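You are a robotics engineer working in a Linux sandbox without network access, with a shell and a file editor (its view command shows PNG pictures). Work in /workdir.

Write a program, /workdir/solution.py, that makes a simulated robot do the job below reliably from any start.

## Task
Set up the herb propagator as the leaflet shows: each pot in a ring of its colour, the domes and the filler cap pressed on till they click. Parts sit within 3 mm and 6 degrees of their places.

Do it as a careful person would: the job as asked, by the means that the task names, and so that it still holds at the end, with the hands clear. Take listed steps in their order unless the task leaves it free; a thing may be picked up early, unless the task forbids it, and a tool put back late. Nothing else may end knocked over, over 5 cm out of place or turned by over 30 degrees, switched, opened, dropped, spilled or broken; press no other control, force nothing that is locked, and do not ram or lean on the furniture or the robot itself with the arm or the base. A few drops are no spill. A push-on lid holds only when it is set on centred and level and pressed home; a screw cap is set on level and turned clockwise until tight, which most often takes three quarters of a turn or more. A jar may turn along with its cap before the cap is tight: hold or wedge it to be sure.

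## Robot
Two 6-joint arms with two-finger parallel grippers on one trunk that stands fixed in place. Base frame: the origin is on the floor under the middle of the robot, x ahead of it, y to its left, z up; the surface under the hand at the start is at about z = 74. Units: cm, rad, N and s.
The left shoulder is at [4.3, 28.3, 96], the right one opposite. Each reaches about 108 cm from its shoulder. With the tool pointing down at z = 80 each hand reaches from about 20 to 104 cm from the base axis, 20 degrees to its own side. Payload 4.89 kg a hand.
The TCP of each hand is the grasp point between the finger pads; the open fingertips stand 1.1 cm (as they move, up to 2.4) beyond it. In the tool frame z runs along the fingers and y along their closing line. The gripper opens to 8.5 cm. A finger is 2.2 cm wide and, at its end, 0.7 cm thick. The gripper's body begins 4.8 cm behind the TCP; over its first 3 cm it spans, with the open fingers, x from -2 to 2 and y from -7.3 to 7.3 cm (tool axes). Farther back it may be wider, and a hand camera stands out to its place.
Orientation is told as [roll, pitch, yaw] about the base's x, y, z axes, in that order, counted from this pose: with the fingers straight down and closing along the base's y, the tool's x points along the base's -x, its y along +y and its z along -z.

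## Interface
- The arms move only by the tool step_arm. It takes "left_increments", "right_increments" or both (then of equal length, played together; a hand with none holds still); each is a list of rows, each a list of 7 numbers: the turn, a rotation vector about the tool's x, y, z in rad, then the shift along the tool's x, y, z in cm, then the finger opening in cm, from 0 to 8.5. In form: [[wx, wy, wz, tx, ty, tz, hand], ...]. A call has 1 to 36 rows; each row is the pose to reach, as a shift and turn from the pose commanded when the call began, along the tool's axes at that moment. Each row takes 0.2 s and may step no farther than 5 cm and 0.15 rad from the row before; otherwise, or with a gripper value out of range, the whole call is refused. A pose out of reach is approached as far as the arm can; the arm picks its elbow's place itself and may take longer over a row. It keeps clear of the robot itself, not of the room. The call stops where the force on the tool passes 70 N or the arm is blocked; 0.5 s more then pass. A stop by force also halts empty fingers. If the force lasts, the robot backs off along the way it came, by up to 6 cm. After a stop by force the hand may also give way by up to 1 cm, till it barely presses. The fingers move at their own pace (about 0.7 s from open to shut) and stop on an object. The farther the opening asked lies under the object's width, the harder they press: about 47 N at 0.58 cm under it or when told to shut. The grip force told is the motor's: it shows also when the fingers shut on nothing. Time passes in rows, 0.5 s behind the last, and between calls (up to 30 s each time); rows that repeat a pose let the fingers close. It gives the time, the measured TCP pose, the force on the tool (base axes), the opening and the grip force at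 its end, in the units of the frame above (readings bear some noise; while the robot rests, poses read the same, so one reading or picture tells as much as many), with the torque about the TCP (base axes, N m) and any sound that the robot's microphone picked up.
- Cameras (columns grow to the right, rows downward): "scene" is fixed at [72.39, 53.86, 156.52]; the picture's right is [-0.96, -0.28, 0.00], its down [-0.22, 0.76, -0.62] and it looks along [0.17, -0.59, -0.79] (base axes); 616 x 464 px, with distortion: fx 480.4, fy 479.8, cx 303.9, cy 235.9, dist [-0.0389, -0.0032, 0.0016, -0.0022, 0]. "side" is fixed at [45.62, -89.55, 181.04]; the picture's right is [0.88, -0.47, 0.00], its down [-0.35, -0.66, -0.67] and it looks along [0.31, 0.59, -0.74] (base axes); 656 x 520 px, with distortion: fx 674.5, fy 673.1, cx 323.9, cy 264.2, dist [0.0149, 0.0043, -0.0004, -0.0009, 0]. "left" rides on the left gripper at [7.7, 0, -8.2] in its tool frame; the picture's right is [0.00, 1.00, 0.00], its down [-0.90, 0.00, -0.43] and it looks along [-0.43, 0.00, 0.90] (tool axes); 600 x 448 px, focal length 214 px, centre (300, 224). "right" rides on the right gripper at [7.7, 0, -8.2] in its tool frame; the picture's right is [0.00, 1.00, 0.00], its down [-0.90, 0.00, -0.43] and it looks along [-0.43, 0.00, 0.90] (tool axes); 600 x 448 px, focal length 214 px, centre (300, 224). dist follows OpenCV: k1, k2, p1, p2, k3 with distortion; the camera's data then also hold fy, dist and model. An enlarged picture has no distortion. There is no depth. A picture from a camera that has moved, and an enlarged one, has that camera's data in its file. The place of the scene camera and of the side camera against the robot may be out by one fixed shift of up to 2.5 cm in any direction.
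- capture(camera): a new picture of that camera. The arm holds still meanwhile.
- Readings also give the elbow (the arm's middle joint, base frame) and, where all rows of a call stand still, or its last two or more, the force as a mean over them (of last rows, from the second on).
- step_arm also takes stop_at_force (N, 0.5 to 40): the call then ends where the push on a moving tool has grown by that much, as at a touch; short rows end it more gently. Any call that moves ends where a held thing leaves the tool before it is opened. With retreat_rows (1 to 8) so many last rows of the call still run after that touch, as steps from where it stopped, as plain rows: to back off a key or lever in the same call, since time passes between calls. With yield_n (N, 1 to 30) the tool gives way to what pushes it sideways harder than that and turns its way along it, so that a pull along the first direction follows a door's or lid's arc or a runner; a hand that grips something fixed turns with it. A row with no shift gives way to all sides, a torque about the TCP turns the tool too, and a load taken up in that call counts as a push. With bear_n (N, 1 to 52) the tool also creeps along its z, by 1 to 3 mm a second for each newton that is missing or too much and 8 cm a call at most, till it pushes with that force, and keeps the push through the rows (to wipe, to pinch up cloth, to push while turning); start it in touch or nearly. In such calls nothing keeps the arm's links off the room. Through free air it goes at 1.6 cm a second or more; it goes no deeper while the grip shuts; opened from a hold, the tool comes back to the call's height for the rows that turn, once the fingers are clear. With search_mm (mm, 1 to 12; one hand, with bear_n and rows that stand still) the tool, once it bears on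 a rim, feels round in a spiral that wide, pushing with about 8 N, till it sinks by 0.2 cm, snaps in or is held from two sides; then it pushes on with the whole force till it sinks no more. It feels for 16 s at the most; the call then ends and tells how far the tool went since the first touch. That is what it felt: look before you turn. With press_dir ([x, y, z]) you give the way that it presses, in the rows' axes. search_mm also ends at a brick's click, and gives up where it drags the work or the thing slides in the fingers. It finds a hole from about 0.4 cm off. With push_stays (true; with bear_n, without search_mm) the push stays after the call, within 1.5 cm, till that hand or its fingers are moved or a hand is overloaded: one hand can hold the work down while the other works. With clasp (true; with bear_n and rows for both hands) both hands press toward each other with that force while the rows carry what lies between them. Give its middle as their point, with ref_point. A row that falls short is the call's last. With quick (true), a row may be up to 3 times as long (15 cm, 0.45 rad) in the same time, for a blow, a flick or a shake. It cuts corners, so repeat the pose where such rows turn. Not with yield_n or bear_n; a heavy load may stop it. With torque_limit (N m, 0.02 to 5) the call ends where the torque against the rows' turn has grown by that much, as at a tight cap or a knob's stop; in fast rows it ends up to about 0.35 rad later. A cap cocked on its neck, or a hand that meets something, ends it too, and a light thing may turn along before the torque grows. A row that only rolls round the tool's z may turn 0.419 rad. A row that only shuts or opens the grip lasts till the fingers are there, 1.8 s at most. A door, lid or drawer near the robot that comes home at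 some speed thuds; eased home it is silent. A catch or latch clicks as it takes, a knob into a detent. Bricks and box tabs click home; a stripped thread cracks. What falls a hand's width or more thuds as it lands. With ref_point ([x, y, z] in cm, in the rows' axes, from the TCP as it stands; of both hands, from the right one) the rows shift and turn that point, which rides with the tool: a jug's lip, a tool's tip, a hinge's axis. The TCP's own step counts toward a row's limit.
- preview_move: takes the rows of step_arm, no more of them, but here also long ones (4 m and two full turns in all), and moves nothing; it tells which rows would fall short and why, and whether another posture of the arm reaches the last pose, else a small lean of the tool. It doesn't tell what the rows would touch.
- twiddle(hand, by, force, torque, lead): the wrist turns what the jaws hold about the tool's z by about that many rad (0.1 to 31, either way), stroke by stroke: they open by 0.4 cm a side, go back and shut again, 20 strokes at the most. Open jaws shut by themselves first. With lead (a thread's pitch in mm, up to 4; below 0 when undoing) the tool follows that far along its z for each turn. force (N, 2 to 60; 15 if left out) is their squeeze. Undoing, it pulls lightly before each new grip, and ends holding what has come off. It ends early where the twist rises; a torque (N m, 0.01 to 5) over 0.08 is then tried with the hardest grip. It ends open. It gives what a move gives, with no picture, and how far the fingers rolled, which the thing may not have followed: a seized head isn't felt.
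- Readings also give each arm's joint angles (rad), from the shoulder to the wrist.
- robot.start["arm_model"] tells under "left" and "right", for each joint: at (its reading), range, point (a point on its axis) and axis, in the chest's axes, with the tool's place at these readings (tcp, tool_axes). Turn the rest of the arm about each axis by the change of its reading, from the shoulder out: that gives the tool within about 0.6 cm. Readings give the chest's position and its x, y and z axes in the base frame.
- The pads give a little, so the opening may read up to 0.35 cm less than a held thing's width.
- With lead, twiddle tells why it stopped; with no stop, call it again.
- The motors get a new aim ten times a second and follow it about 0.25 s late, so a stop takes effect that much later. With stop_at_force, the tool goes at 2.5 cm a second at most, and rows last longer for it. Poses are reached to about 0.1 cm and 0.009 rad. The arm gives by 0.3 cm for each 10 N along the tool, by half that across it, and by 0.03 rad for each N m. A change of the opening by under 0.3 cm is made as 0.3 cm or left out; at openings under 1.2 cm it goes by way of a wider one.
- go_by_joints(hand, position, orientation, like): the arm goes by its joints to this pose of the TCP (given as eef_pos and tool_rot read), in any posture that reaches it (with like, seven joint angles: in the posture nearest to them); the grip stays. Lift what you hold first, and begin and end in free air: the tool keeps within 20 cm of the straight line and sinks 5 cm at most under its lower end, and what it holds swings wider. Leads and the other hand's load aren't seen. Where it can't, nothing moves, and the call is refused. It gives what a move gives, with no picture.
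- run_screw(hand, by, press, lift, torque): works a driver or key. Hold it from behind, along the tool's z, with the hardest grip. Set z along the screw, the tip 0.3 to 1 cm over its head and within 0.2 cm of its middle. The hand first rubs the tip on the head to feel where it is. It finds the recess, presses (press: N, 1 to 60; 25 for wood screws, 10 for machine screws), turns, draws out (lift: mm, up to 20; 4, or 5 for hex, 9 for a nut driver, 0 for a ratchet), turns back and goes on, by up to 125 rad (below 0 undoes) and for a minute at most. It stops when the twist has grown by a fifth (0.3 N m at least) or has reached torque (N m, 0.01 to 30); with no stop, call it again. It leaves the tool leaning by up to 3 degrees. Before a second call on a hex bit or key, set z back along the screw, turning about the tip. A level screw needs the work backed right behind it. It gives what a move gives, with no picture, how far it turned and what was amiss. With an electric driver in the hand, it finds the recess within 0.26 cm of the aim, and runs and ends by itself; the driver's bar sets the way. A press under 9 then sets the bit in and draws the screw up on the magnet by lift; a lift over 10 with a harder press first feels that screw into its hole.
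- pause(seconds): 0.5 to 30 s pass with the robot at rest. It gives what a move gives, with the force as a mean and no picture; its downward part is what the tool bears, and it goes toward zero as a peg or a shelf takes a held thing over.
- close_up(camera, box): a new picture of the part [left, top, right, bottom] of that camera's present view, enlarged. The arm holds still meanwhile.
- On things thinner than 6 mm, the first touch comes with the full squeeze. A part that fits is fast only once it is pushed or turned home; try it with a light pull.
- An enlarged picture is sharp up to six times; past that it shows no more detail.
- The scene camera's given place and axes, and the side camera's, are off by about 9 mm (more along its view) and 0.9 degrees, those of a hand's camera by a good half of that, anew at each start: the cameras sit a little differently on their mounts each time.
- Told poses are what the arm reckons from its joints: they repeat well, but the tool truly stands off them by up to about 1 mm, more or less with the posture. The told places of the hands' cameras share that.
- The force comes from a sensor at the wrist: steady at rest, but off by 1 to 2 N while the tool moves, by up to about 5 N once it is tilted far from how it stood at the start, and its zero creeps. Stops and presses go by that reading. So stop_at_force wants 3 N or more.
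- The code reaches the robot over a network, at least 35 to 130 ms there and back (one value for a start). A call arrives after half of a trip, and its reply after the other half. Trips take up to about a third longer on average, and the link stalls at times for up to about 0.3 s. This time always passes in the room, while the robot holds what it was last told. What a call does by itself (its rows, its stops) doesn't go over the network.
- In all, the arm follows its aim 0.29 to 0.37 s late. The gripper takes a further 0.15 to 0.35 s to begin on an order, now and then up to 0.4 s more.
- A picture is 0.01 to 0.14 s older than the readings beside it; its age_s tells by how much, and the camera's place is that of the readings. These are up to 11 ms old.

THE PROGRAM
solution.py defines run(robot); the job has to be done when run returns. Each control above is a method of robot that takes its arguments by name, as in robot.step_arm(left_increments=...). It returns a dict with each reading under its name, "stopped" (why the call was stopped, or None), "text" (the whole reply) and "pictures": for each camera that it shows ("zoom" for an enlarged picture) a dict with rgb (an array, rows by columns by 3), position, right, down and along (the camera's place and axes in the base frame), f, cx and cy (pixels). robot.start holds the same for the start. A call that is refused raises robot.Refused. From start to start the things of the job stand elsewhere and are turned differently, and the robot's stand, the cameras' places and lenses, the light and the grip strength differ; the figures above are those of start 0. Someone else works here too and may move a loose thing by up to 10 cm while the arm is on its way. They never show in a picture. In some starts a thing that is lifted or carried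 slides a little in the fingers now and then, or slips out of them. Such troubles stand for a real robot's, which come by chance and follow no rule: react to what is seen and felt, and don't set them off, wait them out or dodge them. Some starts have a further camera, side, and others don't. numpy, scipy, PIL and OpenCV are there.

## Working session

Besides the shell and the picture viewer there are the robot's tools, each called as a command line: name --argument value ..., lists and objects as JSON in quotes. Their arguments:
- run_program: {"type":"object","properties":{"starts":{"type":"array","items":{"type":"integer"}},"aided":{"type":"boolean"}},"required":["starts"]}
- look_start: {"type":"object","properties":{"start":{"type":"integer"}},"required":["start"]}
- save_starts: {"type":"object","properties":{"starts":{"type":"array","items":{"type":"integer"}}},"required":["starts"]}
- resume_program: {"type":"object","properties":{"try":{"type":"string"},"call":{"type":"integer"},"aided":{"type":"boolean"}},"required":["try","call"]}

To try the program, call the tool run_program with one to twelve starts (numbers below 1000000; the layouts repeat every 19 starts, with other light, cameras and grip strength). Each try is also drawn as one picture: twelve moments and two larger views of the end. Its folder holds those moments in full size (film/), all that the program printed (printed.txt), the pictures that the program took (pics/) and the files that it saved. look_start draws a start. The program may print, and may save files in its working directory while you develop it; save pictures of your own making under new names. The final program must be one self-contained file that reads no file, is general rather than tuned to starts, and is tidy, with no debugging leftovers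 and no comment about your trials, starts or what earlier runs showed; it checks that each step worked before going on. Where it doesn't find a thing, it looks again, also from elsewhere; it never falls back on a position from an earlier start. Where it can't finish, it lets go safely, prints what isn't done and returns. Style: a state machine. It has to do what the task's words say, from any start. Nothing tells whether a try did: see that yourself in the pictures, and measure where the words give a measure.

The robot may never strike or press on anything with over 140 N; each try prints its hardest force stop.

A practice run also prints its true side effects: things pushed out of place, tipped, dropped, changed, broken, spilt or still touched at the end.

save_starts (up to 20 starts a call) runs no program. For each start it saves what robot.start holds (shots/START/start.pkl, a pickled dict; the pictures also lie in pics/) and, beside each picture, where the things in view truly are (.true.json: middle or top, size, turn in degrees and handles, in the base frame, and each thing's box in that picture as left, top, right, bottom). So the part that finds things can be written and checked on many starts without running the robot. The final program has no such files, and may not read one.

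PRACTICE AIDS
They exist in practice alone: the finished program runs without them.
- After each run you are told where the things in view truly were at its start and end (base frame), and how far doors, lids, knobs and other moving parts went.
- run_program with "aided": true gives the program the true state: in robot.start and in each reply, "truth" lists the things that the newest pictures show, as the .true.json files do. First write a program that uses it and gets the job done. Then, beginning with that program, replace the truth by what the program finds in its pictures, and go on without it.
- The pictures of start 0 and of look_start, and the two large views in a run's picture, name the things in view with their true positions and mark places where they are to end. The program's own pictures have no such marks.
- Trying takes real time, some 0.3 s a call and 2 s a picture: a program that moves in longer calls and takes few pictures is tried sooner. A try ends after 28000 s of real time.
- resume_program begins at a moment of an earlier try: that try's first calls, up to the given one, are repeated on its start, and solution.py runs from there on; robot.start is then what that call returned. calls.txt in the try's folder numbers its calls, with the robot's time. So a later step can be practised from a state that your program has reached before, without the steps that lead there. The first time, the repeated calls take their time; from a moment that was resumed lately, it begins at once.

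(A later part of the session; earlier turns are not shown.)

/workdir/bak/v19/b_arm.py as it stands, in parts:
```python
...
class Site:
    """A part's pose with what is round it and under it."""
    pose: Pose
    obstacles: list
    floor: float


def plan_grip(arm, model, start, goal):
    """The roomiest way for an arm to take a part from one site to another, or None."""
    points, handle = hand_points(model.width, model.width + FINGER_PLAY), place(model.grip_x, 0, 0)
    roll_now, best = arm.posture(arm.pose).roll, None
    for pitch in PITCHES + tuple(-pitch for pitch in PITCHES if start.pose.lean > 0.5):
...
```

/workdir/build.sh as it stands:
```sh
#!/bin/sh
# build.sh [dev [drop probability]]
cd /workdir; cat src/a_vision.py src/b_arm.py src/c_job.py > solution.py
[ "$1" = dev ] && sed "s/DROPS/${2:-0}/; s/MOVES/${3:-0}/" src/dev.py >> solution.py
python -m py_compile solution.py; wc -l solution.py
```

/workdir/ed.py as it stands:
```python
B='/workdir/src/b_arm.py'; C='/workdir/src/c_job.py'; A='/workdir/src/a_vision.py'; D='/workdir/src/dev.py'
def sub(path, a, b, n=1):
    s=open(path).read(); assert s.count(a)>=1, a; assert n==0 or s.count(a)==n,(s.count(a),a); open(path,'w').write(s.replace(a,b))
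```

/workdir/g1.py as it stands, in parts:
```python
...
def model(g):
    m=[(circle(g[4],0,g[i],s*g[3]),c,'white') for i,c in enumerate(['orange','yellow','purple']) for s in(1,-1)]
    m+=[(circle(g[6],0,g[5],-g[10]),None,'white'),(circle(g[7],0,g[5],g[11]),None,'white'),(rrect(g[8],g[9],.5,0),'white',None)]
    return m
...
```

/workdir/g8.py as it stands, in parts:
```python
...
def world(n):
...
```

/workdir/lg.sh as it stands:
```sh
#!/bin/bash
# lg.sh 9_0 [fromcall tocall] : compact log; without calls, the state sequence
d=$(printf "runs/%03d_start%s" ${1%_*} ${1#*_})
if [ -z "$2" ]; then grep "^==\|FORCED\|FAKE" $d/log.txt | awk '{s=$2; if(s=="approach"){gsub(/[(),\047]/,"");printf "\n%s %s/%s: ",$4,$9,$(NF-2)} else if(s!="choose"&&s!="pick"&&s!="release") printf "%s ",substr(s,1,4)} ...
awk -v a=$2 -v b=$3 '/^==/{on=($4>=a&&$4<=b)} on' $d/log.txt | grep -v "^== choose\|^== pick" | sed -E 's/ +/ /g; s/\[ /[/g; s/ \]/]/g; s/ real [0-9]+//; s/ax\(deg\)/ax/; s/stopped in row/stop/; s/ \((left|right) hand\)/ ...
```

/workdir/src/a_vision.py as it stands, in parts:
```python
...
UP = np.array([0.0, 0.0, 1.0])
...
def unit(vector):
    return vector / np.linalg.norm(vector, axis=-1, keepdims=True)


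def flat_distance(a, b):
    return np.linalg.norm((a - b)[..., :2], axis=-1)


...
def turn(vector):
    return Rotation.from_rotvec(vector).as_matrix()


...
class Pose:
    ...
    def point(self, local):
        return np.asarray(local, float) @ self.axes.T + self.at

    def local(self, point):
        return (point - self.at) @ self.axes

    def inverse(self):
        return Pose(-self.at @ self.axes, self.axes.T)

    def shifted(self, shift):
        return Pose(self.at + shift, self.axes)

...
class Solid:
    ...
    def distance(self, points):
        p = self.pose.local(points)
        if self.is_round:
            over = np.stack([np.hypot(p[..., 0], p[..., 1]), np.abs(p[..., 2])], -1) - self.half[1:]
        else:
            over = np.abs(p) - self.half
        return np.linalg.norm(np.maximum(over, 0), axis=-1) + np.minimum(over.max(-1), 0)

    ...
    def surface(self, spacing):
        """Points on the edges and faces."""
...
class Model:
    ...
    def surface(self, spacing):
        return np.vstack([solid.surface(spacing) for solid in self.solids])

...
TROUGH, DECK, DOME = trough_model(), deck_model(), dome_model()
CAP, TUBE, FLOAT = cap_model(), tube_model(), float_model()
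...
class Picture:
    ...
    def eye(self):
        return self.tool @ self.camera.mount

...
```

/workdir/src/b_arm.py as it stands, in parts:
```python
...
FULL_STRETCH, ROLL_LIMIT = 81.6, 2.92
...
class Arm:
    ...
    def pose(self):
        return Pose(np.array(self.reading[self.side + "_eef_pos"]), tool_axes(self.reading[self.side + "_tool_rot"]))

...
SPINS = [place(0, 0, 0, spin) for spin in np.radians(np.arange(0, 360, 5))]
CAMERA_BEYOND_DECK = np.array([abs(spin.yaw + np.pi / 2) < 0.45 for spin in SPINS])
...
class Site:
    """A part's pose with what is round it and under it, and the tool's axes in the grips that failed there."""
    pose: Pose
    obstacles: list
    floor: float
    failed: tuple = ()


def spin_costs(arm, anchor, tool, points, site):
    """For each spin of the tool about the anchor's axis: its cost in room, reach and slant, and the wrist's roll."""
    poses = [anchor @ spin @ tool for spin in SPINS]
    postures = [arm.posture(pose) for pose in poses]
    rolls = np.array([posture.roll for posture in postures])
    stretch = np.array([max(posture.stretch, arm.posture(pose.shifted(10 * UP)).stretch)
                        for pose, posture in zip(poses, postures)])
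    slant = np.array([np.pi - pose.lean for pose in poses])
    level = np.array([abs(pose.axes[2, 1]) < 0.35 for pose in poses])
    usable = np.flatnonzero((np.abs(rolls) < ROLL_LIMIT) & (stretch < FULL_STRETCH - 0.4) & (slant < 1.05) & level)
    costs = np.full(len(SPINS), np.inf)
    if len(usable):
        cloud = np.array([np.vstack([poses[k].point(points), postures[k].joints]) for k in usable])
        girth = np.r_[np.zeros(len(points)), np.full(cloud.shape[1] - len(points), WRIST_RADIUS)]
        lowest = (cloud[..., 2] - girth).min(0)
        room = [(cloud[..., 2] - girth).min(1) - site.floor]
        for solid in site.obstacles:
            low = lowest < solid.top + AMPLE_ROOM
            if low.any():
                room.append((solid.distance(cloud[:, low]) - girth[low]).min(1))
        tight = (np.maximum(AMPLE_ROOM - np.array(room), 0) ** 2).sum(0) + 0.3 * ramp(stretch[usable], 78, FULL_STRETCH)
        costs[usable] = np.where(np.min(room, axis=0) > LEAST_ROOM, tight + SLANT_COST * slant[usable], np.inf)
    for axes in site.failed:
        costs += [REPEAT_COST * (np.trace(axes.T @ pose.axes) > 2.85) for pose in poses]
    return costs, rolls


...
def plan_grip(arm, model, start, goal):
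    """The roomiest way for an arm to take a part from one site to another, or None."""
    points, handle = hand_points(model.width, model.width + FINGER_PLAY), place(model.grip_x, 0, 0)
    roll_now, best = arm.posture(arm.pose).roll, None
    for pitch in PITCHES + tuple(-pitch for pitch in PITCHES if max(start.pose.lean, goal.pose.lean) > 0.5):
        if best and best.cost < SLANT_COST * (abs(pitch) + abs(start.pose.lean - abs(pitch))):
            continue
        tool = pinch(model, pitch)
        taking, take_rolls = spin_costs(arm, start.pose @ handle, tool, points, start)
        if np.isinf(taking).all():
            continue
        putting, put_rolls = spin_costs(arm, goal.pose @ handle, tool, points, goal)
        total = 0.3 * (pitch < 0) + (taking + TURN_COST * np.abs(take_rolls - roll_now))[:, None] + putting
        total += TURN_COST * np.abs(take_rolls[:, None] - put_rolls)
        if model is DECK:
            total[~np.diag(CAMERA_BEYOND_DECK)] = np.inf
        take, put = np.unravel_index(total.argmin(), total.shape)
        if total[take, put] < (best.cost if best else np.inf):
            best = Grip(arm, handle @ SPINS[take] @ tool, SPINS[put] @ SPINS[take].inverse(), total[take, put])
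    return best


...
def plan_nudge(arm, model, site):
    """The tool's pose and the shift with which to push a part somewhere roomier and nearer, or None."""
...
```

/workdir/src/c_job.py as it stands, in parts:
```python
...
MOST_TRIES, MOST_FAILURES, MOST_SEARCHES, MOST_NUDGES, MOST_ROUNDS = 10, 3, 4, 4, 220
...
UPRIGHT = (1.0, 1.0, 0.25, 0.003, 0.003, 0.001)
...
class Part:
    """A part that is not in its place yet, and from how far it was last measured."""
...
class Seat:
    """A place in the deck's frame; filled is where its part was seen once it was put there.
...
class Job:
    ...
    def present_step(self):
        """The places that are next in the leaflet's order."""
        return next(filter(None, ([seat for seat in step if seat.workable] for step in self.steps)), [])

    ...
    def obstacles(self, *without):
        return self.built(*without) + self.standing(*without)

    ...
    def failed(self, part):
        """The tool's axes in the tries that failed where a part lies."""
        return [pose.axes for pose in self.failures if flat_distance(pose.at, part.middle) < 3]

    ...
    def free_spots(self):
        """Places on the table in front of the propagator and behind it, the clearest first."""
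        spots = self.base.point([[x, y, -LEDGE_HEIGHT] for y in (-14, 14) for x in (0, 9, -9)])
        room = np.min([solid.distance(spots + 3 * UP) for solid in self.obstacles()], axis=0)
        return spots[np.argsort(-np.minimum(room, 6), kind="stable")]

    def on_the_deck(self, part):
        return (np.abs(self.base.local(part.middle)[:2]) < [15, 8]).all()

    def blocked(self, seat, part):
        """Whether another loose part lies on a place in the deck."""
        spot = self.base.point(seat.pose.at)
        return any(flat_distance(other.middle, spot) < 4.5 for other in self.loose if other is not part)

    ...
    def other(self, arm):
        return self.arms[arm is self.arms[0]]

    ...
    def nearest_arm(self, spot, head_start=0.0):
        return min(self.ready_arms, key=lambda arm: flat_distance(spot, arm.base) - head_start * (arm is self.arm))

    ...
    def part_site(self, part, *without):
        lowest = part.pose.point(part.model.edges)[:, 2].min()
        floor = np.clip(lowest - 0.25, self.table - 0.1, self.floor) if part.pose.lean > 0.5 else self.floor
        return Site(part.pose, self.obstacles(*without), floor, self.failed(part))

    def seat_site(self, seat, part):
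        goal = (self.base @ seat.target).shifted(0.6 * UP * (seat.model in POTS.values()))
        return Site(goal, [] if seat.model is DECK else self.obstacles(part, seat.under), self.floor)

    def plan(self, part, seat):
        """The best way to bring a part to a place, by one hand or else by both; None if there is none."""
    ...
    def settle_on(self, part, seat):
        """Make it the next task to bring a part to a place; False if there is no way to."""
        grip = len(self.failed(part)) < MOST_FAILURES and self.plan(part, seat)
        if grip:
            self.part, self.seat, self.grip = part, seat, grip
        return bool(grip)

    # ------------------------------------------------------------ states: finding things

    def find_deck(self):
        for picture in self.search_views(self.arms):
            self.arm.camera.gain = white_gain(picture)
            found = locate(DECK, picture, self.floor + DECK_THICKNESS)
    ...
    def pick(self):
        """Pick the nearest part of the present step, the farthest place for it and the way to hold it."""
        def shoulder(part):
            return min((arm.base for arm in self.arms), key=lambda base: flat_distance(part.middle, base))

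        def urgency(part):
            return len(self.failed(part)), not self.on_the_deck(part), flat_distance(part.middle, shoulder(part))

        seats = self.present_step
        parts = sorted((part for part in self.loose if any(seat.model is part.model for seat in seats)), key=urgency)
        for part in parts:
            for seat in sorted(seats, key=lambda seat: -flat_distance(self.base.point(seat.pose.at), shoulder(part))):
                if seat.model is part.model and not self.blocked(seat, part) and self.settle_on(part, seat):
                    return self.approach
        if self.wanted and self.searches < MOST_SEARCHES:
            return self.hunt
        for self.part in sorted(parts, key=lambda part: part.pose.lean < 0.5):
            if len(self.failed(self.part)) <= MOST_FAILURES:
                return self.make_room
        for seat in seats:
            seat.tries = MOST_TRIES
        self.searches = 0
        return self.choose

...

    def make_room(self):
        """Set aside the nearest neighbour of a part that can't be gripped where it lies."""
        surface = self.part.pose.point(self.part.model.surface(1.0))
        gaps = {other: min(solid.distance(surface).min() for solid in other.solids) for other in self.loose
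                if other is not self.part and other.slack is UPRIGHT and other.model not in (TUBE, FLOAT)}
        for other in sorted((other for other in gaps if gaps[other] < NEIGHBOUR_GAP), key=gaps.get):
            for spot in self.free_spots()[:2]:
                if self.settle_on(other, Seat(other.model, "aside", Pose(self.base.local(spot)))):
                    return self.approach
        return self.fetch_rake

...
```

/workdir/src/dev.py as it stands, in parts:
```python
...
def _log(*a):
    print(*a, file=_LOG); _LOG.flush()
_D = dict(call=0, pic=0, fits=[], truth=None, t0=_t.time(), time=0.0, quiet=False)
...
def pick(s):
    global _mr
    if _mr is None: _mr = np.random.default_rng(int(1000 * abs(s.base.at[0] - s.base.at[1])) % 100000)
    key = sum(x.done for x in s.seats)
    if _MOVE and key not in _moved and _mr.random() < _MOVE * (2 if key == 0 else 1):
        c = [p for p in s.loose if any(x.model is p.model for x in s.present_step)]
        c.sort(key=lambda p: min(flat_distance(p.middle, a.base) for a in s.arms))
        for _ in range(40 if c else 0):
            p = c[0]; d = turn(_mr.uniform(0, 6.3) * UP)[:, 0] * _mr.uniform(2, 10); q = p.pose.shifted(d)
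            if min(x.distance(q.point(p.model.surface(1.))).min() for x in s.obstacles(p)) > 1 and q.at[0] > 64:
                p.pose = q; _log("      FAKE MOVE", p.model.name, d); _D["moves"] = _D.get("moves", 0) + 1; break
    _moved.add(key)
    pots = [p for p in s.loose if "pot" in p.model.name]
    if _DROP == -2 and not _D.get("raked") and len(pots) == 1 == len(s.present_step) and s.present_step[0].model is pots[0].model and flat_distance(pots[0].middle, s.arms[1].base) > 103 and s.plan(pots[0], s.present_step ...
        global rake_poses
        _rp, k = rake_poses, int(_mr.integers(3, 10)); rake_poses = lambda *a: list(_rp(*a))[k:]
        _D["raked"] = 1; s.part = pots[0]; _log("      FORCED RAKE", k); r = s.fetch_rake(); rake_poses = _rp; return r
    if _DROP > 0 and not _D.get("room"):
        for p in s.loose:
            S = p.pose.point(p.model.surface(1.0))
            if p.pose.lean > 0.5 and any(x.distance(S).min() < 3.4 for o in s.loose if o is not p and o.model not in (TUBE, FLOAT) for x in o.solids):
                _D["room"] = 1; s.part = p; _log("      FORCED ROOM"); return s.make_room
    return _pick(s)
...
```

```bash
cd /workdir && cat > /tmp/p.py <<'EOF'
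from ed import *
sub(C, """            if len(self.failed(self.part)) <= MOST_FAILURES:
                return self.make_room
""", """            if len(self.failed(self.part)) <= MOST_FAILURES:
                return self.relay
""")
sub(C, """    def make_room(self):
""", """    def relay(self):
        \"\"\"Set a part that neither hand can bring all the way down at a spot that both of them reach.\"\"\"
        part = self.part
        seats = [seat for seat in self.present_step if seat.model is part.model and not self.blocked(seat, part)]
        for spot in self.free_spots()[:3] if part.slack is UPRIGHT and self.nudges < MOST_NUDGES else ():
            if self.set_aside(part, spot) and any(self.plan(Part(part.model, Pose(spot)), seat) for seat in seats):
                self.nudges += 1
                return self.approach
        return self.make_room

    def make_room(self):
""")
sub(C, """                if self.settle_on(other, Seat(other.model, "aside", Pose(self.base.local(spot)))):
""", """                if self.set_aside(other, spot):
""")
sub(C, """        return bool(grip)

    # ------------------------------------------------------------ states: finding things
""", """        return bool(grip)

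    def set_aside(self, part, spot):
        return self.settle_on(part, Seat(part.model, "aside", Pose(self.base.local(spot))))

    # ------------------------------------------------------------ states: finding things
""")
EOF
PYTHONPATH=. python /tmp/p.py
cat > h11.py <<'EOF'
# h11.py KIND SEED N : a standing part shifted by 5-10 cm; what does the planner do?
exec(open('g8.py').read().split("if __name__")[0])
kind=sys.argv[1]; rng=np.random.default_rng(int(sys.argv[2])); res={}
k={'deck':0,'cap':1,'pot':2,'dome':3,'tube':4,'float':5}[kind]
for it in range(int(sys.argv[3])):
    n=it%19; j=world(n); j.arms[1].camera.calibrated=k>0; t=time.time()
    done=sum(j.steps[:k],[])
    if k in (2,3): # all but the moved one are put first
        keep=j.steps[k][int(rng.integers(6))]; done+= [s for s in j.steps[k] if s is not keep]
    rng.shuffle(j.loose)
    for s in done: s.filled=s.target; s.clicked=True; j.loose.remove(next(p for p in j.loose if p.model is s.model))
    p=next(p for p in j.loose if p.model is j.present_step[0].model); ok=False
    for _ in range(200):
        d=turn(rng.uniform(0,6.3)*UP)[:,0]*rng.uniform(5,10); q=p.pose.shifted(d)
        if min(x.distance(q.point(p.model.surface(1.))).min() for x in j.obstacles(p))>1 and q.at[0]>66: ok=True; break
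    if not ok: continue
    if k==0: q=Pose(q.at,turn(rng.normal()*.25*UP)@q.axes)
    p.pose=q; s=j.pick; seq=[]
    while s.__name__ not in ('approach','nudge','choose','hunt'): s=s(); seq.append(s.__name__)
    out='direct' if seq==['approach'] else seq[-2] if seq[-1]=='approach' else seq[-1]
    if out=='nudge': out+='+' if plan_nudge(j.nearest_arm(p.middle),p.model,j.part_site(p,p)) else '-'
    res[out]=res.get(out,0)+1
    if out!='direct': print(n,kind,q.at[:2].round(1),'d %.1f'%np.linalg.norm(d),'R',[round(float(flat_distance(q.at,a.base)),1) for a in j.arms],out,'%.0fs'%(time.time()-t),flush=True)
print(kind,res)
EOF
(timeout 550 python h11.py cap 1 114 > /tmp/a.txt; timeout 200 python h11.py tube 1 38 >> /tmp/a.txt) & (timeout 200 python h11.py deck 1 57 > /tmp/b.txt; timeout 200 python h11.py dome 1 57 >> /tmp/b.txt; timeout 150 python h11.py float 1 38 >> /tmp/b.txt) ; wait; cat /tmp/a.txt /tmp/b.txt
```

```text
4 cap [93.2 17.7] d 9.0 R [90.5, 105.7] relay 7s
4 cap [92.6 13.7] d 5.1 R [91.1, 103.0] relay 7s
4 cap [92.1 18.7] d 9.7 R [89.2, 105.4] relay 7s
cap {'direct': 111, 'relay': 3}
tube {'direct': 38}
0 deck [96.9 30.6] d 8.8 R [91.6, 116.4] nudge+ 2s
0 deck [96.5 34.5] d 9.8 R [90.8, 118.5] nudge+ 2s
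2 deck [97.3 47.8] d 9.8 R [91.5, 128.1] nudge+ 2s
9 deck [96.8 30.8] d 8.5 R [91.5, 116.4] make_room 3s
12 deck [96.2 46.8] d 8.4 R [90.3, 126.6] nudge+ 2s
4 deck [93.4 24.8] d 5.4 R [89.1, 110.0] nudge+ 3s
8 deck [95.8 29.5] d 7.9 R [90.7, 114.8] make_room 3s
deck {'nudge+': 5, 'direct': 50, 'make_room': 2}
dome {'direct': 57}
float {'direct': 38}
```

```bash
cd /workdir && for d in runs/022_start36 runs/030_start4811 runs/030_start67 runs/030_start70 runs/030_start90210 runs/032_start48 runs/032_start51 runs/032_start61 runs/028_start4[679] runs/028_start5[03]; do echo $d; grep "^== give_up_grip" $d/log.txt | head -3 | cut -c1-130; done; grep -h "deck" runs/0{18,19,22,27,28,30,31,32}*/log.txt | grep "== give_up_grip" | head; cat tr.py
```

```text
runs/022_start36
== give_up_grip call 228 t 404 real 557 ('dome', 'on the pot in the front orange ring', 0)
runs/030_start4811
== give_up_grip call 81 t 146 real 185 ('purple pot', 'in the back purple ring', 0)
runs/030_start67
== give_up_grip call 58 t 109 real 131 ('filler cap', 'in FILL', 0)
runs/030_start70
== give_up_grip call 343 t 595 real 795 ('gauge tube', 'in LEVEL', 0)
runs/030_start90210
== give_up_grip call 144 t 248 real 332 ('orange pot', 'in the front orange ring', 0)
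runs/032_start48
== give_up_grip call 240 t 408 real 465 ('dome', 'on the pot in the back yellow ring', 0)
runs/032_start51
== give_up_grip call 138 t 234 real 280 ('purple pot', 'in the front purple ring', 0)
runs/032_start61
== give_up_grip call 57 t 98 real 119 ('filler cap', 'in FILL', 0)
runs/028_start46
== give_up_grip call 416 t 762 real 1045 ('dome', 'on the pot in the front purple ring', 0)
runs/028_start47
== give_up_grip call 84 t 152 real 171 ('yellow pot', 'in the back yellow ring', 0)
runs/028_start49
== give_up_grip call 113 t 205 real 238 ('orange pot', 'in the front orange ring', 0)
runs/028_start50
== give_up_grip call 292 t 525 real 694 ('dome', 'on the pot in the back orange ring', 1)
runs/028_start53
== give_up_grip call 326 t 576 real 770 ('dome', 'on the pot in the back yellow ring', 1)
== give_up_grip call 363 t 642 real 852 ('dome', 'on the pot in the back yellow ring', 1)
== give_up_grip call 22 t 38 real 44 ('deck', 'in the trough', 0)
# tr.py run [substring]: changes in the truth over a run
exec(open('/workdir/off.py').read())
r=sys.argv[1]; key=sys.argv[2] if len(sys.argv)>2 else ''; last={}; lastT=None
for k,f in enumerate(fits(r)):
    T=f['truth']
    if T is None or T==lastT: continue
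    lastT=T
    for t in T:
        if key not in t['name']: continue
        c=np.r_[t['centre'],t['tilt']/15]; L=last.setdefault(t['name'],[])
        if L and min(np.abs(c-p).max() for p in L)<.26: continue
        if k>15: print(k,f['pics'][-1][0],f['state'],f['model'],'|',t['name'],t['centre'],'tilt',t['tilt'])
        L.append(c)
```

```bash
cd /workdir && cat > /tmp/p.py <<'EOF'
from ed import *
sub(B, '''    """A part's pose with what is round it and under it, and the tool's axes in the grips that failed there."""
    pose: Pose
    obstacles: list
    floor: float
    failed: tuple = ()
''', '''    """A part's pose with what is round it and under it.

    failed holds the tool's axes in the grips that failed there, allowed the spins that may be used.
    """
    pose: Pose
    obstacles: list
    floor: float
    failed: tuple = ()
    allowed: np.ndarray = True
''')
sub(B, '''    usable = np.flatnonzero((np.abs(rolls) < ROLL_LIMIT) & (stretch < FULL_STRETCH - 0.4) & (slant < 1.05) & level)
''', '''    within_reach = (np.abs(rolls) < ROLL_LIMIT) & (stretch < FULL_STRETCH - 0.4)
    usable = np.flatnonzero(within_reach & (slant < 1.05) & level & site.allowed)
''')
sub(B, "total[~np.diag(CAMERA_BEYOND_DECK)] = np.inf", "total[~np.eye(len(SPINS), dtype=bool)] = np.inf")
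sub(C, '''        return Site(goal, [] if seat.model is DECK else self.obstacles(part, seat.under), self.floor)
''', '''        if seat is self.seats[0]:
            return Site(goal, [], self.floor, allowed=CAMERA_BEYOND_DECK)
        return Site(goal, self.obstacles(part, seat.under), self.floor)
''')
sub(C, '''    def set_aside(self, part, spot):
        return self.settle_on(part, Seat(part.model, "aside", Pose(self.base.local(spot))))
''', '''    def set_aside(self, part, pose):
        return self.settle_on(part, Seat(part.model, "aside", self.base.inverse() @ pose))
''')
sub(C, "if self.set_aside(other, spot):", "if self.set_aside(other, Pose(spot)):")
sub(C, '''    def on_the_deck(self, part):
''', '''    def halfway_poses(self, part):
        """Where a standing part may be set down on the way to its place; the deck just comes nearer."""
        if part.model is not DECK:
            return [Pose(spot) for spot in self.free_spots()[:3] if part.slack is UPRIGHT]
        inward = unit((self.nearest_arm(part.middle).base - part.middle) * [1, 1, 0])
        poses = [part.pose.shifted(8 * turn(angle * UP) @ inward) for angle in (0, 0.5, -0.5, 1, -1)]
        return [pose for pose in poses
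                if all(solid.distance(pose.point(DECK.surface(1.0))).min() > 0.5 for solid in self.obstacles(part))]

    def on_the_deck(self, part):
''')
sub(C, '''        """Set a part that neither hand can bring all the way down at a spot that both of them reach."""
''', '''        """Move a part that no one grip brings all the way to a spot from where another grip does."""
''')
sub(C, '''        for spot in self.free_spots()[:3] if part.slack is UPRIGHT and self.nudges < MOST_NUDGES else ():
            if self.set_aside(part, spot) and any(self.plan(Part(part.model, Pose(spot)), seat) for seat in seats):
''', '''        for pose in self.halfway_poses(part) if self.nudges < MOST_NUDGES else ():
            if self.set_aside(part, pose) and any(self.plan(Part(part.model, pose), seat) for seat in seats):
''')
EOF
PYTHONPATH=. python /tmp/p.py
(timeout 500 python h11.py deck 1 133 > /tmp/a.txt) & (timeout 500 python h11.py pot 1 95 > /tmp/b.txt) ; wait; cat /tmp/a.txt /tmp/b.txt
```

```text
0 deck [96.9 30.6] d 8.8 R [91.6, 116.4] relay 3s
0 deck [96.5 34.5] d 9.8 R [90.8, 118.5] relay 3s
2 deck [97.3 47.8] d 9.8 R [91.5, 128.1] relay 3s
9 deck [96.8 30.8] d 8.5 R [91.5, 116.4] relay 3s
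12 deck [96.2 46.8] d 8.4 R [90.3, 126.6] relay 3s
4 deck [93.4 24.8] d 5.4 R [89.1, 110.0] relay 3s
8 deck [95.8 29.5] d 7.9 R [90.7, 114.8] relay 3s
2 deck [96.5 48.3] d 9.3 R [90.7, 127.8] relay 3s
11 deck [95.  29.7] d 6.9 R [89.9, 114.3] relay 3s
2 deck [97.8 46.1] d 9.7 R [91.9, 127.2] relay 3s
8 deck [94.1 34.5] d 6.0 R [88.5, 116.7] relay 4s
14 deck [94.4 37.7] d 6.6 R [88.6, 119.1] relay 3s
deck {'relay': 12, 'direct': 121}
4 pot [117.1 -46.3] d 9.4 R [141.9, 111.2] fetch_rake 6s
7 pot [114.  -21.4] d 6.4 R [125.2, 109.9] fetch_rake 5s
13 pot [116.9 -40.4] d 8.2 R [138.2, 111.0] fetch_rake 5s
18 pot [116.  -25.8] d 8.6 R [129.2, 111.2] fetch_rake 5s
pot {'direct': 91, 'fetch_rake': 4}
```

```bash
cd /workdir && cat > /tmp/p.py <<'EOF'
from ed import *
sub(D, '''    pots = [p for p in s.loose if "pot" in p.model.name]
''', '''    if _DROP == -3 and key < 2 and key not in _D.setdefault("aside", []):
        _D["aside"].append(key); p = next(p for p in s.loose if p.model is (DECK, CAP)[key])
        for d in ([[8.5, 0, 0], [7, 0, 0]], [[6, 3, 0], [4, 3, 0]])[key]:
            if s.set_aside(p, p.pose.shifted(np.array(d, float))): _log("      FORCED ASIDE", d); return s.approach
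    pots = [p for p in s.loose if "pot" in p.model.name]
''')
EOF
PYTHONPATH=. python /tmp/p.py && ./build.sh dev -3 0
```

```text
2029 solution.py
```

run_program --starts '[61,42,40,57,66,46]' --aided true

```text
start 61: the program ran to its end; ended at 718 s after 438 calls; force stops 0; side effects: none; picture: runs/033_start61/film.png
truly, at the start (base frame, cm): propagator trough middle [84.8, -13.1, 76.1], turned -87.0 degrees; gauge tube middle [83.0, 9.3, 78.2], turned -90.0 degrees; red-tipped float middle [76.0, 9.3, 79.3], turned -90.0 degrees; pot deck middle [88.5, 22.5, 75.8], turned 0.0 degrees; orange basil pot middle [100.2, -38.7, 77.1], turned 169.0 degrees; orange basil pot middle [110.9, -48.0, 76.7], turned 57.0 degrees; yellow parsley pot middle [91.3, -52.1, 77.1], turned -90.0 degrees; yellow parsley pot middle [111.0, -39.2, 76.7], turned -174.0 degrees; purple chive pot middle [84.9, -59.5, 76.7], turned -104.0 degrees; purple chive pot middle [90.9, -44.5, 77.1], turned -140.0 degrees; clear dome middle [83.7, -34.9, 76.8], turned -90.0 degrees; clear dome middle [83.7, -43.5, 76.8], turned -90.0 degrees; blue filler cap middle [90.0, 9.3, 75.6], turned -90.0 degrees; clear dome middle [83.7, -52.1, 76.8], turned -90.0 degrees; clear dome middle [76.1, -34.9, 76.8], turned -90.0 degrees; clear dome middle [76.1, -43.5, 76.8], turned -90.0 degrees
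truly, at the end (base frame, cm): propagator trough middle [84.8, -13.1, 76.1], turned -87.0 degrees; gauge tube middle [89.2, -24.6, 78.4], turned -112.0 degrees; red-tipped float middle [89.1, -24.6, 79.3], turned -117.0 degrees; pot deck middle [84.9, -13.0, 78.8], turned -87.0 degrees; orange basil pot middle [88.0, -2.4, 77.5], turned -167.0 degrees; orange basil pot middle [80.8, -2.8, 77.5], turned 86.0 degrees; yellow parsley pot middle [88.4, -10.0, 77.5], turned -147.0 degrees; yellow parsley pot middle [81.2, -10.4, 77.5], turned 174.0 degrees; purple chive pot middle [88.8, -17.5, 77.5], turned -40.0 degrees; purple chive pot middle [81.6, -18.0, 77.5], turned 118.0 degrees; clear dome middle [81.2, -10.4, 82.0], turned -71.0 degrees; clear dome middle [80.8, -2.8, 82.0], turned -104.0 degrees; blue filler cap middle [82.0, -25.0, 78.2], turned -126.0 degrees; clear dome middle [81.6, -18.0, 82.0], turned -108.0 degrees; clear dome middle [88.4, -10.0, 82.0], turned 111.0 degrees; clear dome middle [88.0, -2.4, 82.0], turned -55.0 degrees
The propagator is set up.
approach:20 grasp:20 carry:20 put_down:4 relay:2 align:16 insert:16 examine:2 check:15 press:7 check_others:7 search:1 inspect:1 drops 0 moves 0 sim 718 real 1035 calls 438

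start 42: the program ran to its end; ended at 1043 s after 676 calls; force stops 0; side effects: none; picture: runs/033_start42/film.png
truly, at the start (base frame, cm): propagator trough middle [84.8, -13.1, 76.1], turned -87.0 degrees; gauge tube middle [83.0, 9.3, 78.2], turned -90.0 degrees; red-tipped float middle [76.0, 9.3, 79.3], turned -90.0 degrees; pot deck middle [88.5, 22.5, 75.8], turned 0.0 degrees; orange basil pot middle [100.2, -38.7, 77.1], turned 169.0 degrees; orange basil pot middle [110.9, -48.0, 76.7], turned 57.0 degrees; yellow parsley pot middle [91.3, -52.1, 77.1], turned -90.0 degrees; yellow parsley pot middle [111.0, -39.2, 76.7], turned -174.0 degrees; purple chive pot middle [84.9, -59.5, 76.7], turned -104.0 degrees; purple chive pot middle [90.9, -44.5, 77.1], turned -140.0 degrees; clear dome middle [83.7, -34.9, 76.8], turned -90.0 degrees; clear dome middle [83.7, -43.5, 76.8], turned -90.0 degrees; blue filler cap middle [90.0, 9.3, 75.6], turned -90.0 degrees; clear dome middle [83.7, -52.1, 76.8], turned -90.0 degrees; clear dome middle [76.1, -34.9, 76.8], turned -90.0 degrees; clear dome middle [76.1, -43.5, 76.8], turned -90.0 degrees
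truly, at the end (base frame, cm): propagator trough middle [84.8, -13.1, 76.1], turned -87.0 degrees; gauge tube middle [82.7, 8.9, 77.2], turned -40.0 degrees; red-tipped float middle [75.8, 9.1, 79.3], turned -90.0 degrees; pot deck middle [84.9, -13.0, 78.8], turned -87.0 degrees; orange basil pot middle [87.9, -2.3, 77.5], turned -162.0 degrees; orange basil pot middle [80.7, -2.8, 77.5], turned 86.0 degrees; yellow parsley pot middle [88.4, -9.9, 77.5], turned -121.0 degrees; yellow parsley pot middle [81.2, -10.3, 77.5], turned 175.0 degrees; purple chive pot middle [88.8, -17.5, 77.5], turned -25.0 degrees; purple chive pot middle [81.5, -17.9, 77.5], turned 119.0 degrees; clear dome middle [81.2, -10.3, 82.0], turned -17.0 degrees; clear dome middle [80.7, -2.8, 82.0], turned -89.0 degrees; blue filler cap middle [82.0, -24.9, 78.2], turned -126.0 degrees; clear dome middle [81.5, -17.9, 82.0], turned -107.0 degrees; clear dome middle [88.4, -9.9, 82.0], turned 145.0 degrees; clear dome middle [87.9, -2.3, 82.0], turned -62.0 degrees
Not done: gauge tube in LEVEL; float in the gauge tube
approach:20 grasp:19 carry:19 put_down:5 relay:2 align:15 insert:14 examine:9 check:13 press:7 check_others:7 search:2 inspect:1 hunt:3 drops 0 moves 0 sim 1043 real 1366 calls 676

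start 40: the program ran to its end; ended at 901 s after 504 calls; force stops 0; side effects: none; picture: runs/033_start40/film.png
truly, at the start (base frame, cm): propagator trough middle [82.8, 6.9, 76.1], turned -92.0 degrees; gauge tube middle [83.0, 30.6, 78.2], turned -89.0 degrees; red-tipped float middle [76.0, 30.5, 79.3], turned -89.0 degrees; pot deck middle [88.3, 43.9, 75.8], turned 1.0 degrees; orange basil pot middle [102.3, -26.9, 77.1], turned 92.0 degrees; orange basil pot middle [111.3, -34.6, 76.7], turned -55.0 degrees; yellow parsley pot middle [94.1, -38.9, 76.7], turned 44.0 degrees; yellow parsley pot middle [98.9, -14.9, 77.1], turned -90.0 degrees; purple chive pot middle [109.8, -22.1, 76.7], turned -7.0 degrees; purple chive pot middle [91.3, -14.9, 77.1], turned -90.0 degrees; clear dome middle [83.7, -14.9, 76.8], turned -90.0 degrees; clear dome middle [83.7, -23.5, 76.8], turned -90.0 degrees; blue filler cap middle [90.0, 30.7, 75.6], turned -89.0 degrees; clear dome middle [83.7, -32.1, 76.8], turned -90.0 degrees; clear dome middle [76.1, -14.9, 76.8], turned -90.0 degrees; clear dome middle [76.1, -23.5, 76.8], turned -90.0 degrees
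truly, at the end (base frame, cm): propagator trough middle [82.9, 6.9, 76.1], turned -92.0 degrees; gauge tube middle [86.2, -5.1, 78.4], turned -116.0 degrees; red-tipped float middle [86.2, -5.1, 79.3], turned -116.0 degrees; pot deck middle [83.0, 6.8, 78.8], turned -92.0 degrees; orange basil pot middle [87.0, 17.1, 77.5], turned 121.0 degrees; orange basil pot middle [79.8, 17.4, 77.5], turned 8.0 degrees; yellow parsley pot middle [86.7, 9.5, 77.5], turned 72.0 degrees; yellow parsley pot middle [79.6, 9.8, 77.5], turned -82.0 degrees; purple chive pot middle [79.3, 2.2, 77.5], turned 16.0 degrees; purple chive pot middle [86.5, 1.9, 77.5], turned -52.0 degrees; clear dome middle [79.3, 2.2, 82.0], turned -76.0 degrees; clear dome middle [79.6, 9.8, 82.0], turned -42.0 degrees; blue filler cap middle [78.9, -4.8, 78.2], turned -46.0 degrees; clear dome middle [86.5, 1.9, 82.0], turned -49.0 degrees; clear dome middle [79.8, 17.4, 82.0], turned -64.0 degrees; clear dome middle [86.7, 9.5, 82.0], turned -31.0 degrees
The propagator is set up.
approach:22 grasp:22 carry:21 put_down:5 relay:3 align:16 insert:16 examine:6 check:15 press:7 check_others:7 search:1 give_up_grip:1 make_room:2 fetch_rake:2 rake:2 inspect:1 drops 0 moves 0 sim 901 real 1213 calls 504

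start 57: the program ran to its end; ended at 697 s after 424 calls; force stops 0; side effects: none; picture: runs/033_start57/film.png
truly, at the start (base frame, cm): propagator trough middle [85.0, -8.0, 76.1], turned -90.0 degrees; gauge tube middle [83.0, 15.9, 78.2], turned -89.0 degrees; red-tipped float middle [76.0, 15.8, 79.3], turned -89.0 degrees; pot deck middle [88.3, 29.1, 75.8], turned 1.0 degrees; orange basil pot middle [110.2, -34.0, 76.7], turned -14.0 degrees; orange basil pot middle [85.2, -54.0, 76.7], turned -3.0 degrees; yellow parsley pot middle [106.3, -43.3, 76.7], turned -160.0 degrees; yellow parsley pot middle [99.2, -34.1, 77.1], turned -7.0 degrees; purple chive pot middle [95.5, -48.4, 77.1], turned 31.0 degrees; purple chive pot middle [91.3, -29.9, 77.1], turned -90.0 degrees; clear dome middle [83.7, -29.9, 76.8], turned -90.0 degrees; clear dome middle [83.7, -38.5, 76.8], turned -90.0 degrees; blue filler cap middle [90.0, 16.0, 75.6], turned -89.0 degrees; clear dome middle [83.7, -47.1, 76.8], turned -90.0 degrees; clear dome middle [76.1, -29.9, 76.8], turned -90.0 degrees; clear dome middle [76.1, -38.5, 76.8], turned -90.0 degrees
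truly, at the end (base frame, cm): propagator trough middle [85.0, -8.0, 76.1], turned -90.0 degrees; gauge tube middle [88.8, -19.7, 78.4], turned -114.0 degrees; red-tipped float middle [88.7, -19.7, 79.3], turned -113.0 degrees; pot deck middle [85.1, -7.9, 78.8], turned -90.0 degrees; orange basil pot middle [81.4, 2.5, 77.5], turned 12.0 degrees; orange basil pot middle [88.8, 2.5, 77.5], turned -3.0 degrees; yellow parsley pot middle [81.6, -5.1, 77.5], turned -145.0 degrees; yellow parsley pot middle [88.7, -5.1, 77.5], turned 13.0 degrees; purple chive pot middle [81.5, -12.6, 77.5], turned 76.0 degrees; purple chive pot middle [88.7, -12.6, 77.5], turned -35.0 degrees; clear dome middle [81.5, -12.6, 82.0], turned 177.0 degrees; clear dome middle [81.4, 2.5, 82.0], turned -59.0 degrees; blue filler cap middle [81.5, -19.7, 78.2], turned -114.0 degrees; clear dome middle [81.6, -5.1, 82.0], turned -59.0 degrees; clear dome middle [88.7, -12.6, 82.0], turned -121.0 degrees; clear dome middle [88.8, 2.5, 82.0], turned -43.0 degrees
The propagator is set up.
approach:20 grasp:19 carry:19 put_down:2 relay:1 give_up_grip:1 examine:2 align:17 insert:17 check:15 press:7 check_others:7 search:1 inspect:1 drops 0 moves 0 sim 696 real 1010 calls 424

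start 66: the program ran to its end; ended at 744 s after 449 calls; force stops 0; side effects: none; picture: runs/033_start66/film.png
truly, at the start (base frame, cm): propagator trough middle [85.0, -3.0, 76.1], turned -90.0 degrees; gauge tube middle [83.0, 19.3, 78.2], turned -90.0 degrees; red-tipped float middle [76.0, 19.3, 79.3], turned -90.0 degrees; pot deck middle [88.5, 32.5, 75.8], turned 0.0 degrees; orange basil pot middle [112.1, -26.0, 76.7], turned 16.0 degrees; orange basil pot middle [93.7, -32.9, 77.1], turned -121.0 degrees; yellow parsley pot middle [84.5, -51.1, 76.7], turned -146.0 degrees; yellow parsley pot middle [97.8, -24.2, 77.1], turned -90.0 degrees; purple chive pot middle [102.4, -49.4, 76.7], turned 104.0 degrees; purple chive pot middle [90.2, -24.2, 77.1], turned -90.0 degrees; clear dome middle [82.6, -24.2, 76.8], turned -90.0 degrees; clear dome middle [82.6, -32.8, 76.8], turned -90.0 degrees; blue filler cap middle [90.0, 19.3, 75.6], turned -90.0 degrees; clear dome middle [82.6, -41.4, 76.8], turned -90.0 degrees; clear dome middle [75.0, -24.2, 76.8], turned -90.0 degrees; clear dome middle [75.0, -32.8, 76.8], turned -90.0 degrees
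truly, at the end (base frame, cm): propagator trough middle [85.1, -2.9, 76.1], turned -90.0 degrees; gauge tube middle [88.7, -14.6, 78.4], turned -111.0 degrees; red-tipped float middle [88.7, -14.6, 79.3], turned -130.0 degrees; pot deck middle [85.2, -2.8, 78.8], turned -90.0 degrees; orange basil pot middle [81.6, 7.6, 77.5], turned -46.0 degrees; orange basil pot middle [88.9, 7.6, 77.5], turned 4.0 degrees; yellow parsley pot middle [88.8, 0.0, 77.5], turned -115.0 degrees; yellow parsley pot middle [81.6, 0.1, 77.5], turned 0.0 degrees; purple chive pot middle [81.6, -7.6, 77.5], turned 114.0 degrees; purple chive pot middle [88.8, -7.6, 77.5], turned -140.0 degrees; clear dome middle [81.6, -7.6, 82.0], turned -81.0 degrees; clear dome middle [81.6, 0.1, 82.0], turned -72.0 degrees; blue filler cap middle [81.6, -14.6, 78.2], turned 141.0 degrees; clear dome middle [88.8, -7.6, 82.0], turned -76.0 degrees; clear dome middle [81.6, 7.6, 82.0], turned -70.0 degrees; clear dome middle [88.8, 0.0, 82.0], turned -49.0 degrees
The propagator is set up.
approach:20 grasp:20 carry:20 put_down:4 relay:1 align:17 insert:17 examine:1 check:15 press:7 check_others:7 search:1 inspect:1 drops 0 moves 0 sim 744 real 1064 calls 449

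start 46: the program ran to its end; ended at 722 s after 427 calls; force stops 0; side effects: none; picture: runs/033_start46/film.png
truly, at the start (base frame, cm): propagator trough middle [85.0, -3.0, 76.1], turned -90.0 degrees; gauge tube middle [83.0, 19.3, 78.2], turned -90.0 degrees; red-tipped float middle [76.0, 19.3, 79.3], turned -90.0 degrees; pot deck middle [88.5, 32.5, 75.8], turned 0.0 degrees; orange basil pot middle [97.5, -29.3, 77.1], turned 133.0 degrees; orange basil pot middle [90.2, -35.5, 77.1], turned -91.0 degrees; yellow parsley pot middle [91.8, -42.2, 77.1], turned -99.0 degrees; yellow parsley pot middle [110.2, -30.8, 76.7], turned -82.0 degrees; purple chive pot middle [100.9, -46.9, 77.1], turned 89.0 degrees; purple chive pot middle [90.4, -26.9, 77.1], turned -91.0 degrees; clear dome middle [82.8, -26.7, 76.8], turned -91.0 degrees; clear dome middle [82.6, -35.3, 76.8], turned -91.0 degrees; blue filler cap middle [90.0, 19.3, 75.6], turned -90.0 degrees; clear dome middle [82.4, -43.9, 76.8], turned -91.0 degrees; clear dome middle [75.2, -26.5, 76.8], turned -91.0 degrees; clear dome middle [75.0, -35.1, 76.8], turned -91.0 degrees
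truly, at the end (base frame, cm): propagator trough middle [85.1, -3.0, 76.1], turned -90.0 degrees; gauge tube middle [88.8, -14.7, 78.4], turned -110.0 degrees; red-tipped float middle [88.8, -14.6, 79.3], turned -114.0 degrees; pot deck middle [85.2, -3.0, 78.8], turned -90.0 degrees; orange basil pot middle [81.6, 7.5, 77.5], turned 158.0 degrees; orange basil pot middle [88.7, 7.5, 77.5], turned -121.0 degrees; yellow parsley pot middle [88.8, -0.1, 77.5], turned -69.0 degrees; yellow parsley pot middle [81.6, -0.2, 77.5], turned -67.0 degrees; purple chive pot middle [81.6, -7.8, 77.5], turned 115.0 degrees; purple chive pot middle [88.8, -7.7, 77.5], turned -65.0 degrees; clear dome middle [81.6, -7.8, 82.0], turned -80.0 degrees; clear dome middle [81.6, -0.2, 82.0], turned -71.0 degrees; blue filler cap middle [81.6, -14.8, 78.2], turned 155.0 degrees; clear dome middle [88.8, -7.7, 82.0], turned -103.0 degrees; clear dome middle [81.6, 7.5, 82.0], turned -73.0 degrees; clear dome middle [88.8, -0.1, 82.0], turned -42.0 degrees
The propagator is set up.
approach:19 grasp:19 carry:19 put_down:3 relay:1 align:16 insert:16 examine:1 check:15 press:7 check_others:7 search:1 inspect:1 drops 0 moves 0 sim 722 real 1055 calls 427
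```

```bash
cd /workdir; ./lg.sh 33_42 | tail -8; echo; ./lg.sh 33_40; echo; ./lg.sh 33_66; echo; ./lg.sh 33_57; grep -n "gauge tube', 'in LEVEL" runs/033_start42/log.txt | head -12 | cut -c1-100
```

```text
90 filler/cap: gras carr put_ exam rela 
111 filler/cap: gras carr put_ exam 
133 filler/in: gras carr alig inse chec pres chec sear 
157 purple/purple: 
   (x1 more)
   (x1 more)
399 gauge/in: gras carr alig put_ insp exam exam sear hunt exam exam hunt exam hunt exam exam fini 


find find ASID 
19 deck/deck: gras carr put_ find rela 
39 deck/deck: gras carr put_ find 
59 deck/the: gras carr alig inse chec cali ASID 
90 filler/cap: gras carr put_ exam 
111 filler/in: gras carr alig inse chec pres chec sear 
   (x1 more)
230 purple/purple: gras give exam rela make fetc 
243 float/a: gras carr rake put_ exam exam rela make fetc 
274 float/a: gras carr rake put_ exam exam 
481 float/gauge: gras carr alig inse chec insp fini 


find find ASID 
19 deck/deck: gras carr put_ find rela 
39 deck/deck: gras carr put_ find 
59 deck/the: gras carr alig inse put_ find 
87 deck/the: gras carr alig inse chec cali ASID 
118 filler/cap: gras carr put_ exam 
139 filler/in: gras carr alig inse chec pres chec sear 
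425 float/gauge: gras carr alig inse chec insp fini 


find find ASID 
19 deck/deck: gras carr put_ find rela 
39 deck/deck: gras give exam 
53 deck/the: gras carr alig inse chec cali ASID 
84 filler/cap: gras carr put_ exam 
105 filler/in: gras carr alig inse chec pres chec sear 
136 orange/orange: 
   (x1 more)
187 yellow/yellow: gras carr alig inse carr alig inse chec 
401 float/gauge: gras carr alig inse chec insp fini 

695:== approach call 399 t 671 real 991 ('gauge tube', 'in LEVEL', 0)
700:== grasp call 403 t 676 real 997 ('gauge tube', 'in LEVEL', 0)
704:== carry call 406 t 681 real 1003 ('gauge tube', 'in LEVEL', 1)
708:== align call 409 t 689 real 1015 ('gauge tube', 'in LEVEL', 1)
721:== put_down call 411 t 689 real 1018 ('gauge tube', 'in LEVEL', 1)
728:== inspect call 417 t 704 real 1038 ('gauge tube', 'in LEVEL', 1)
740:== choose call 422 t 710 real 1045 ('gauge tube', 'in LEVEL', 1)
741:== examine call 422 t 710 real 1045 ('gauge tube', 'in LEVEL', 1)
755:== choose call 429 t 722 real 1064 ('gauge tube', 'in LEVEL', 1)
756:== examine call 429 t 722 real 1064 ('gauge tube', 'in LEVEL', 1)
771:== choose call 437 t 742 real 1085 ('gauge tube', 'in LEVEL', 1)
```

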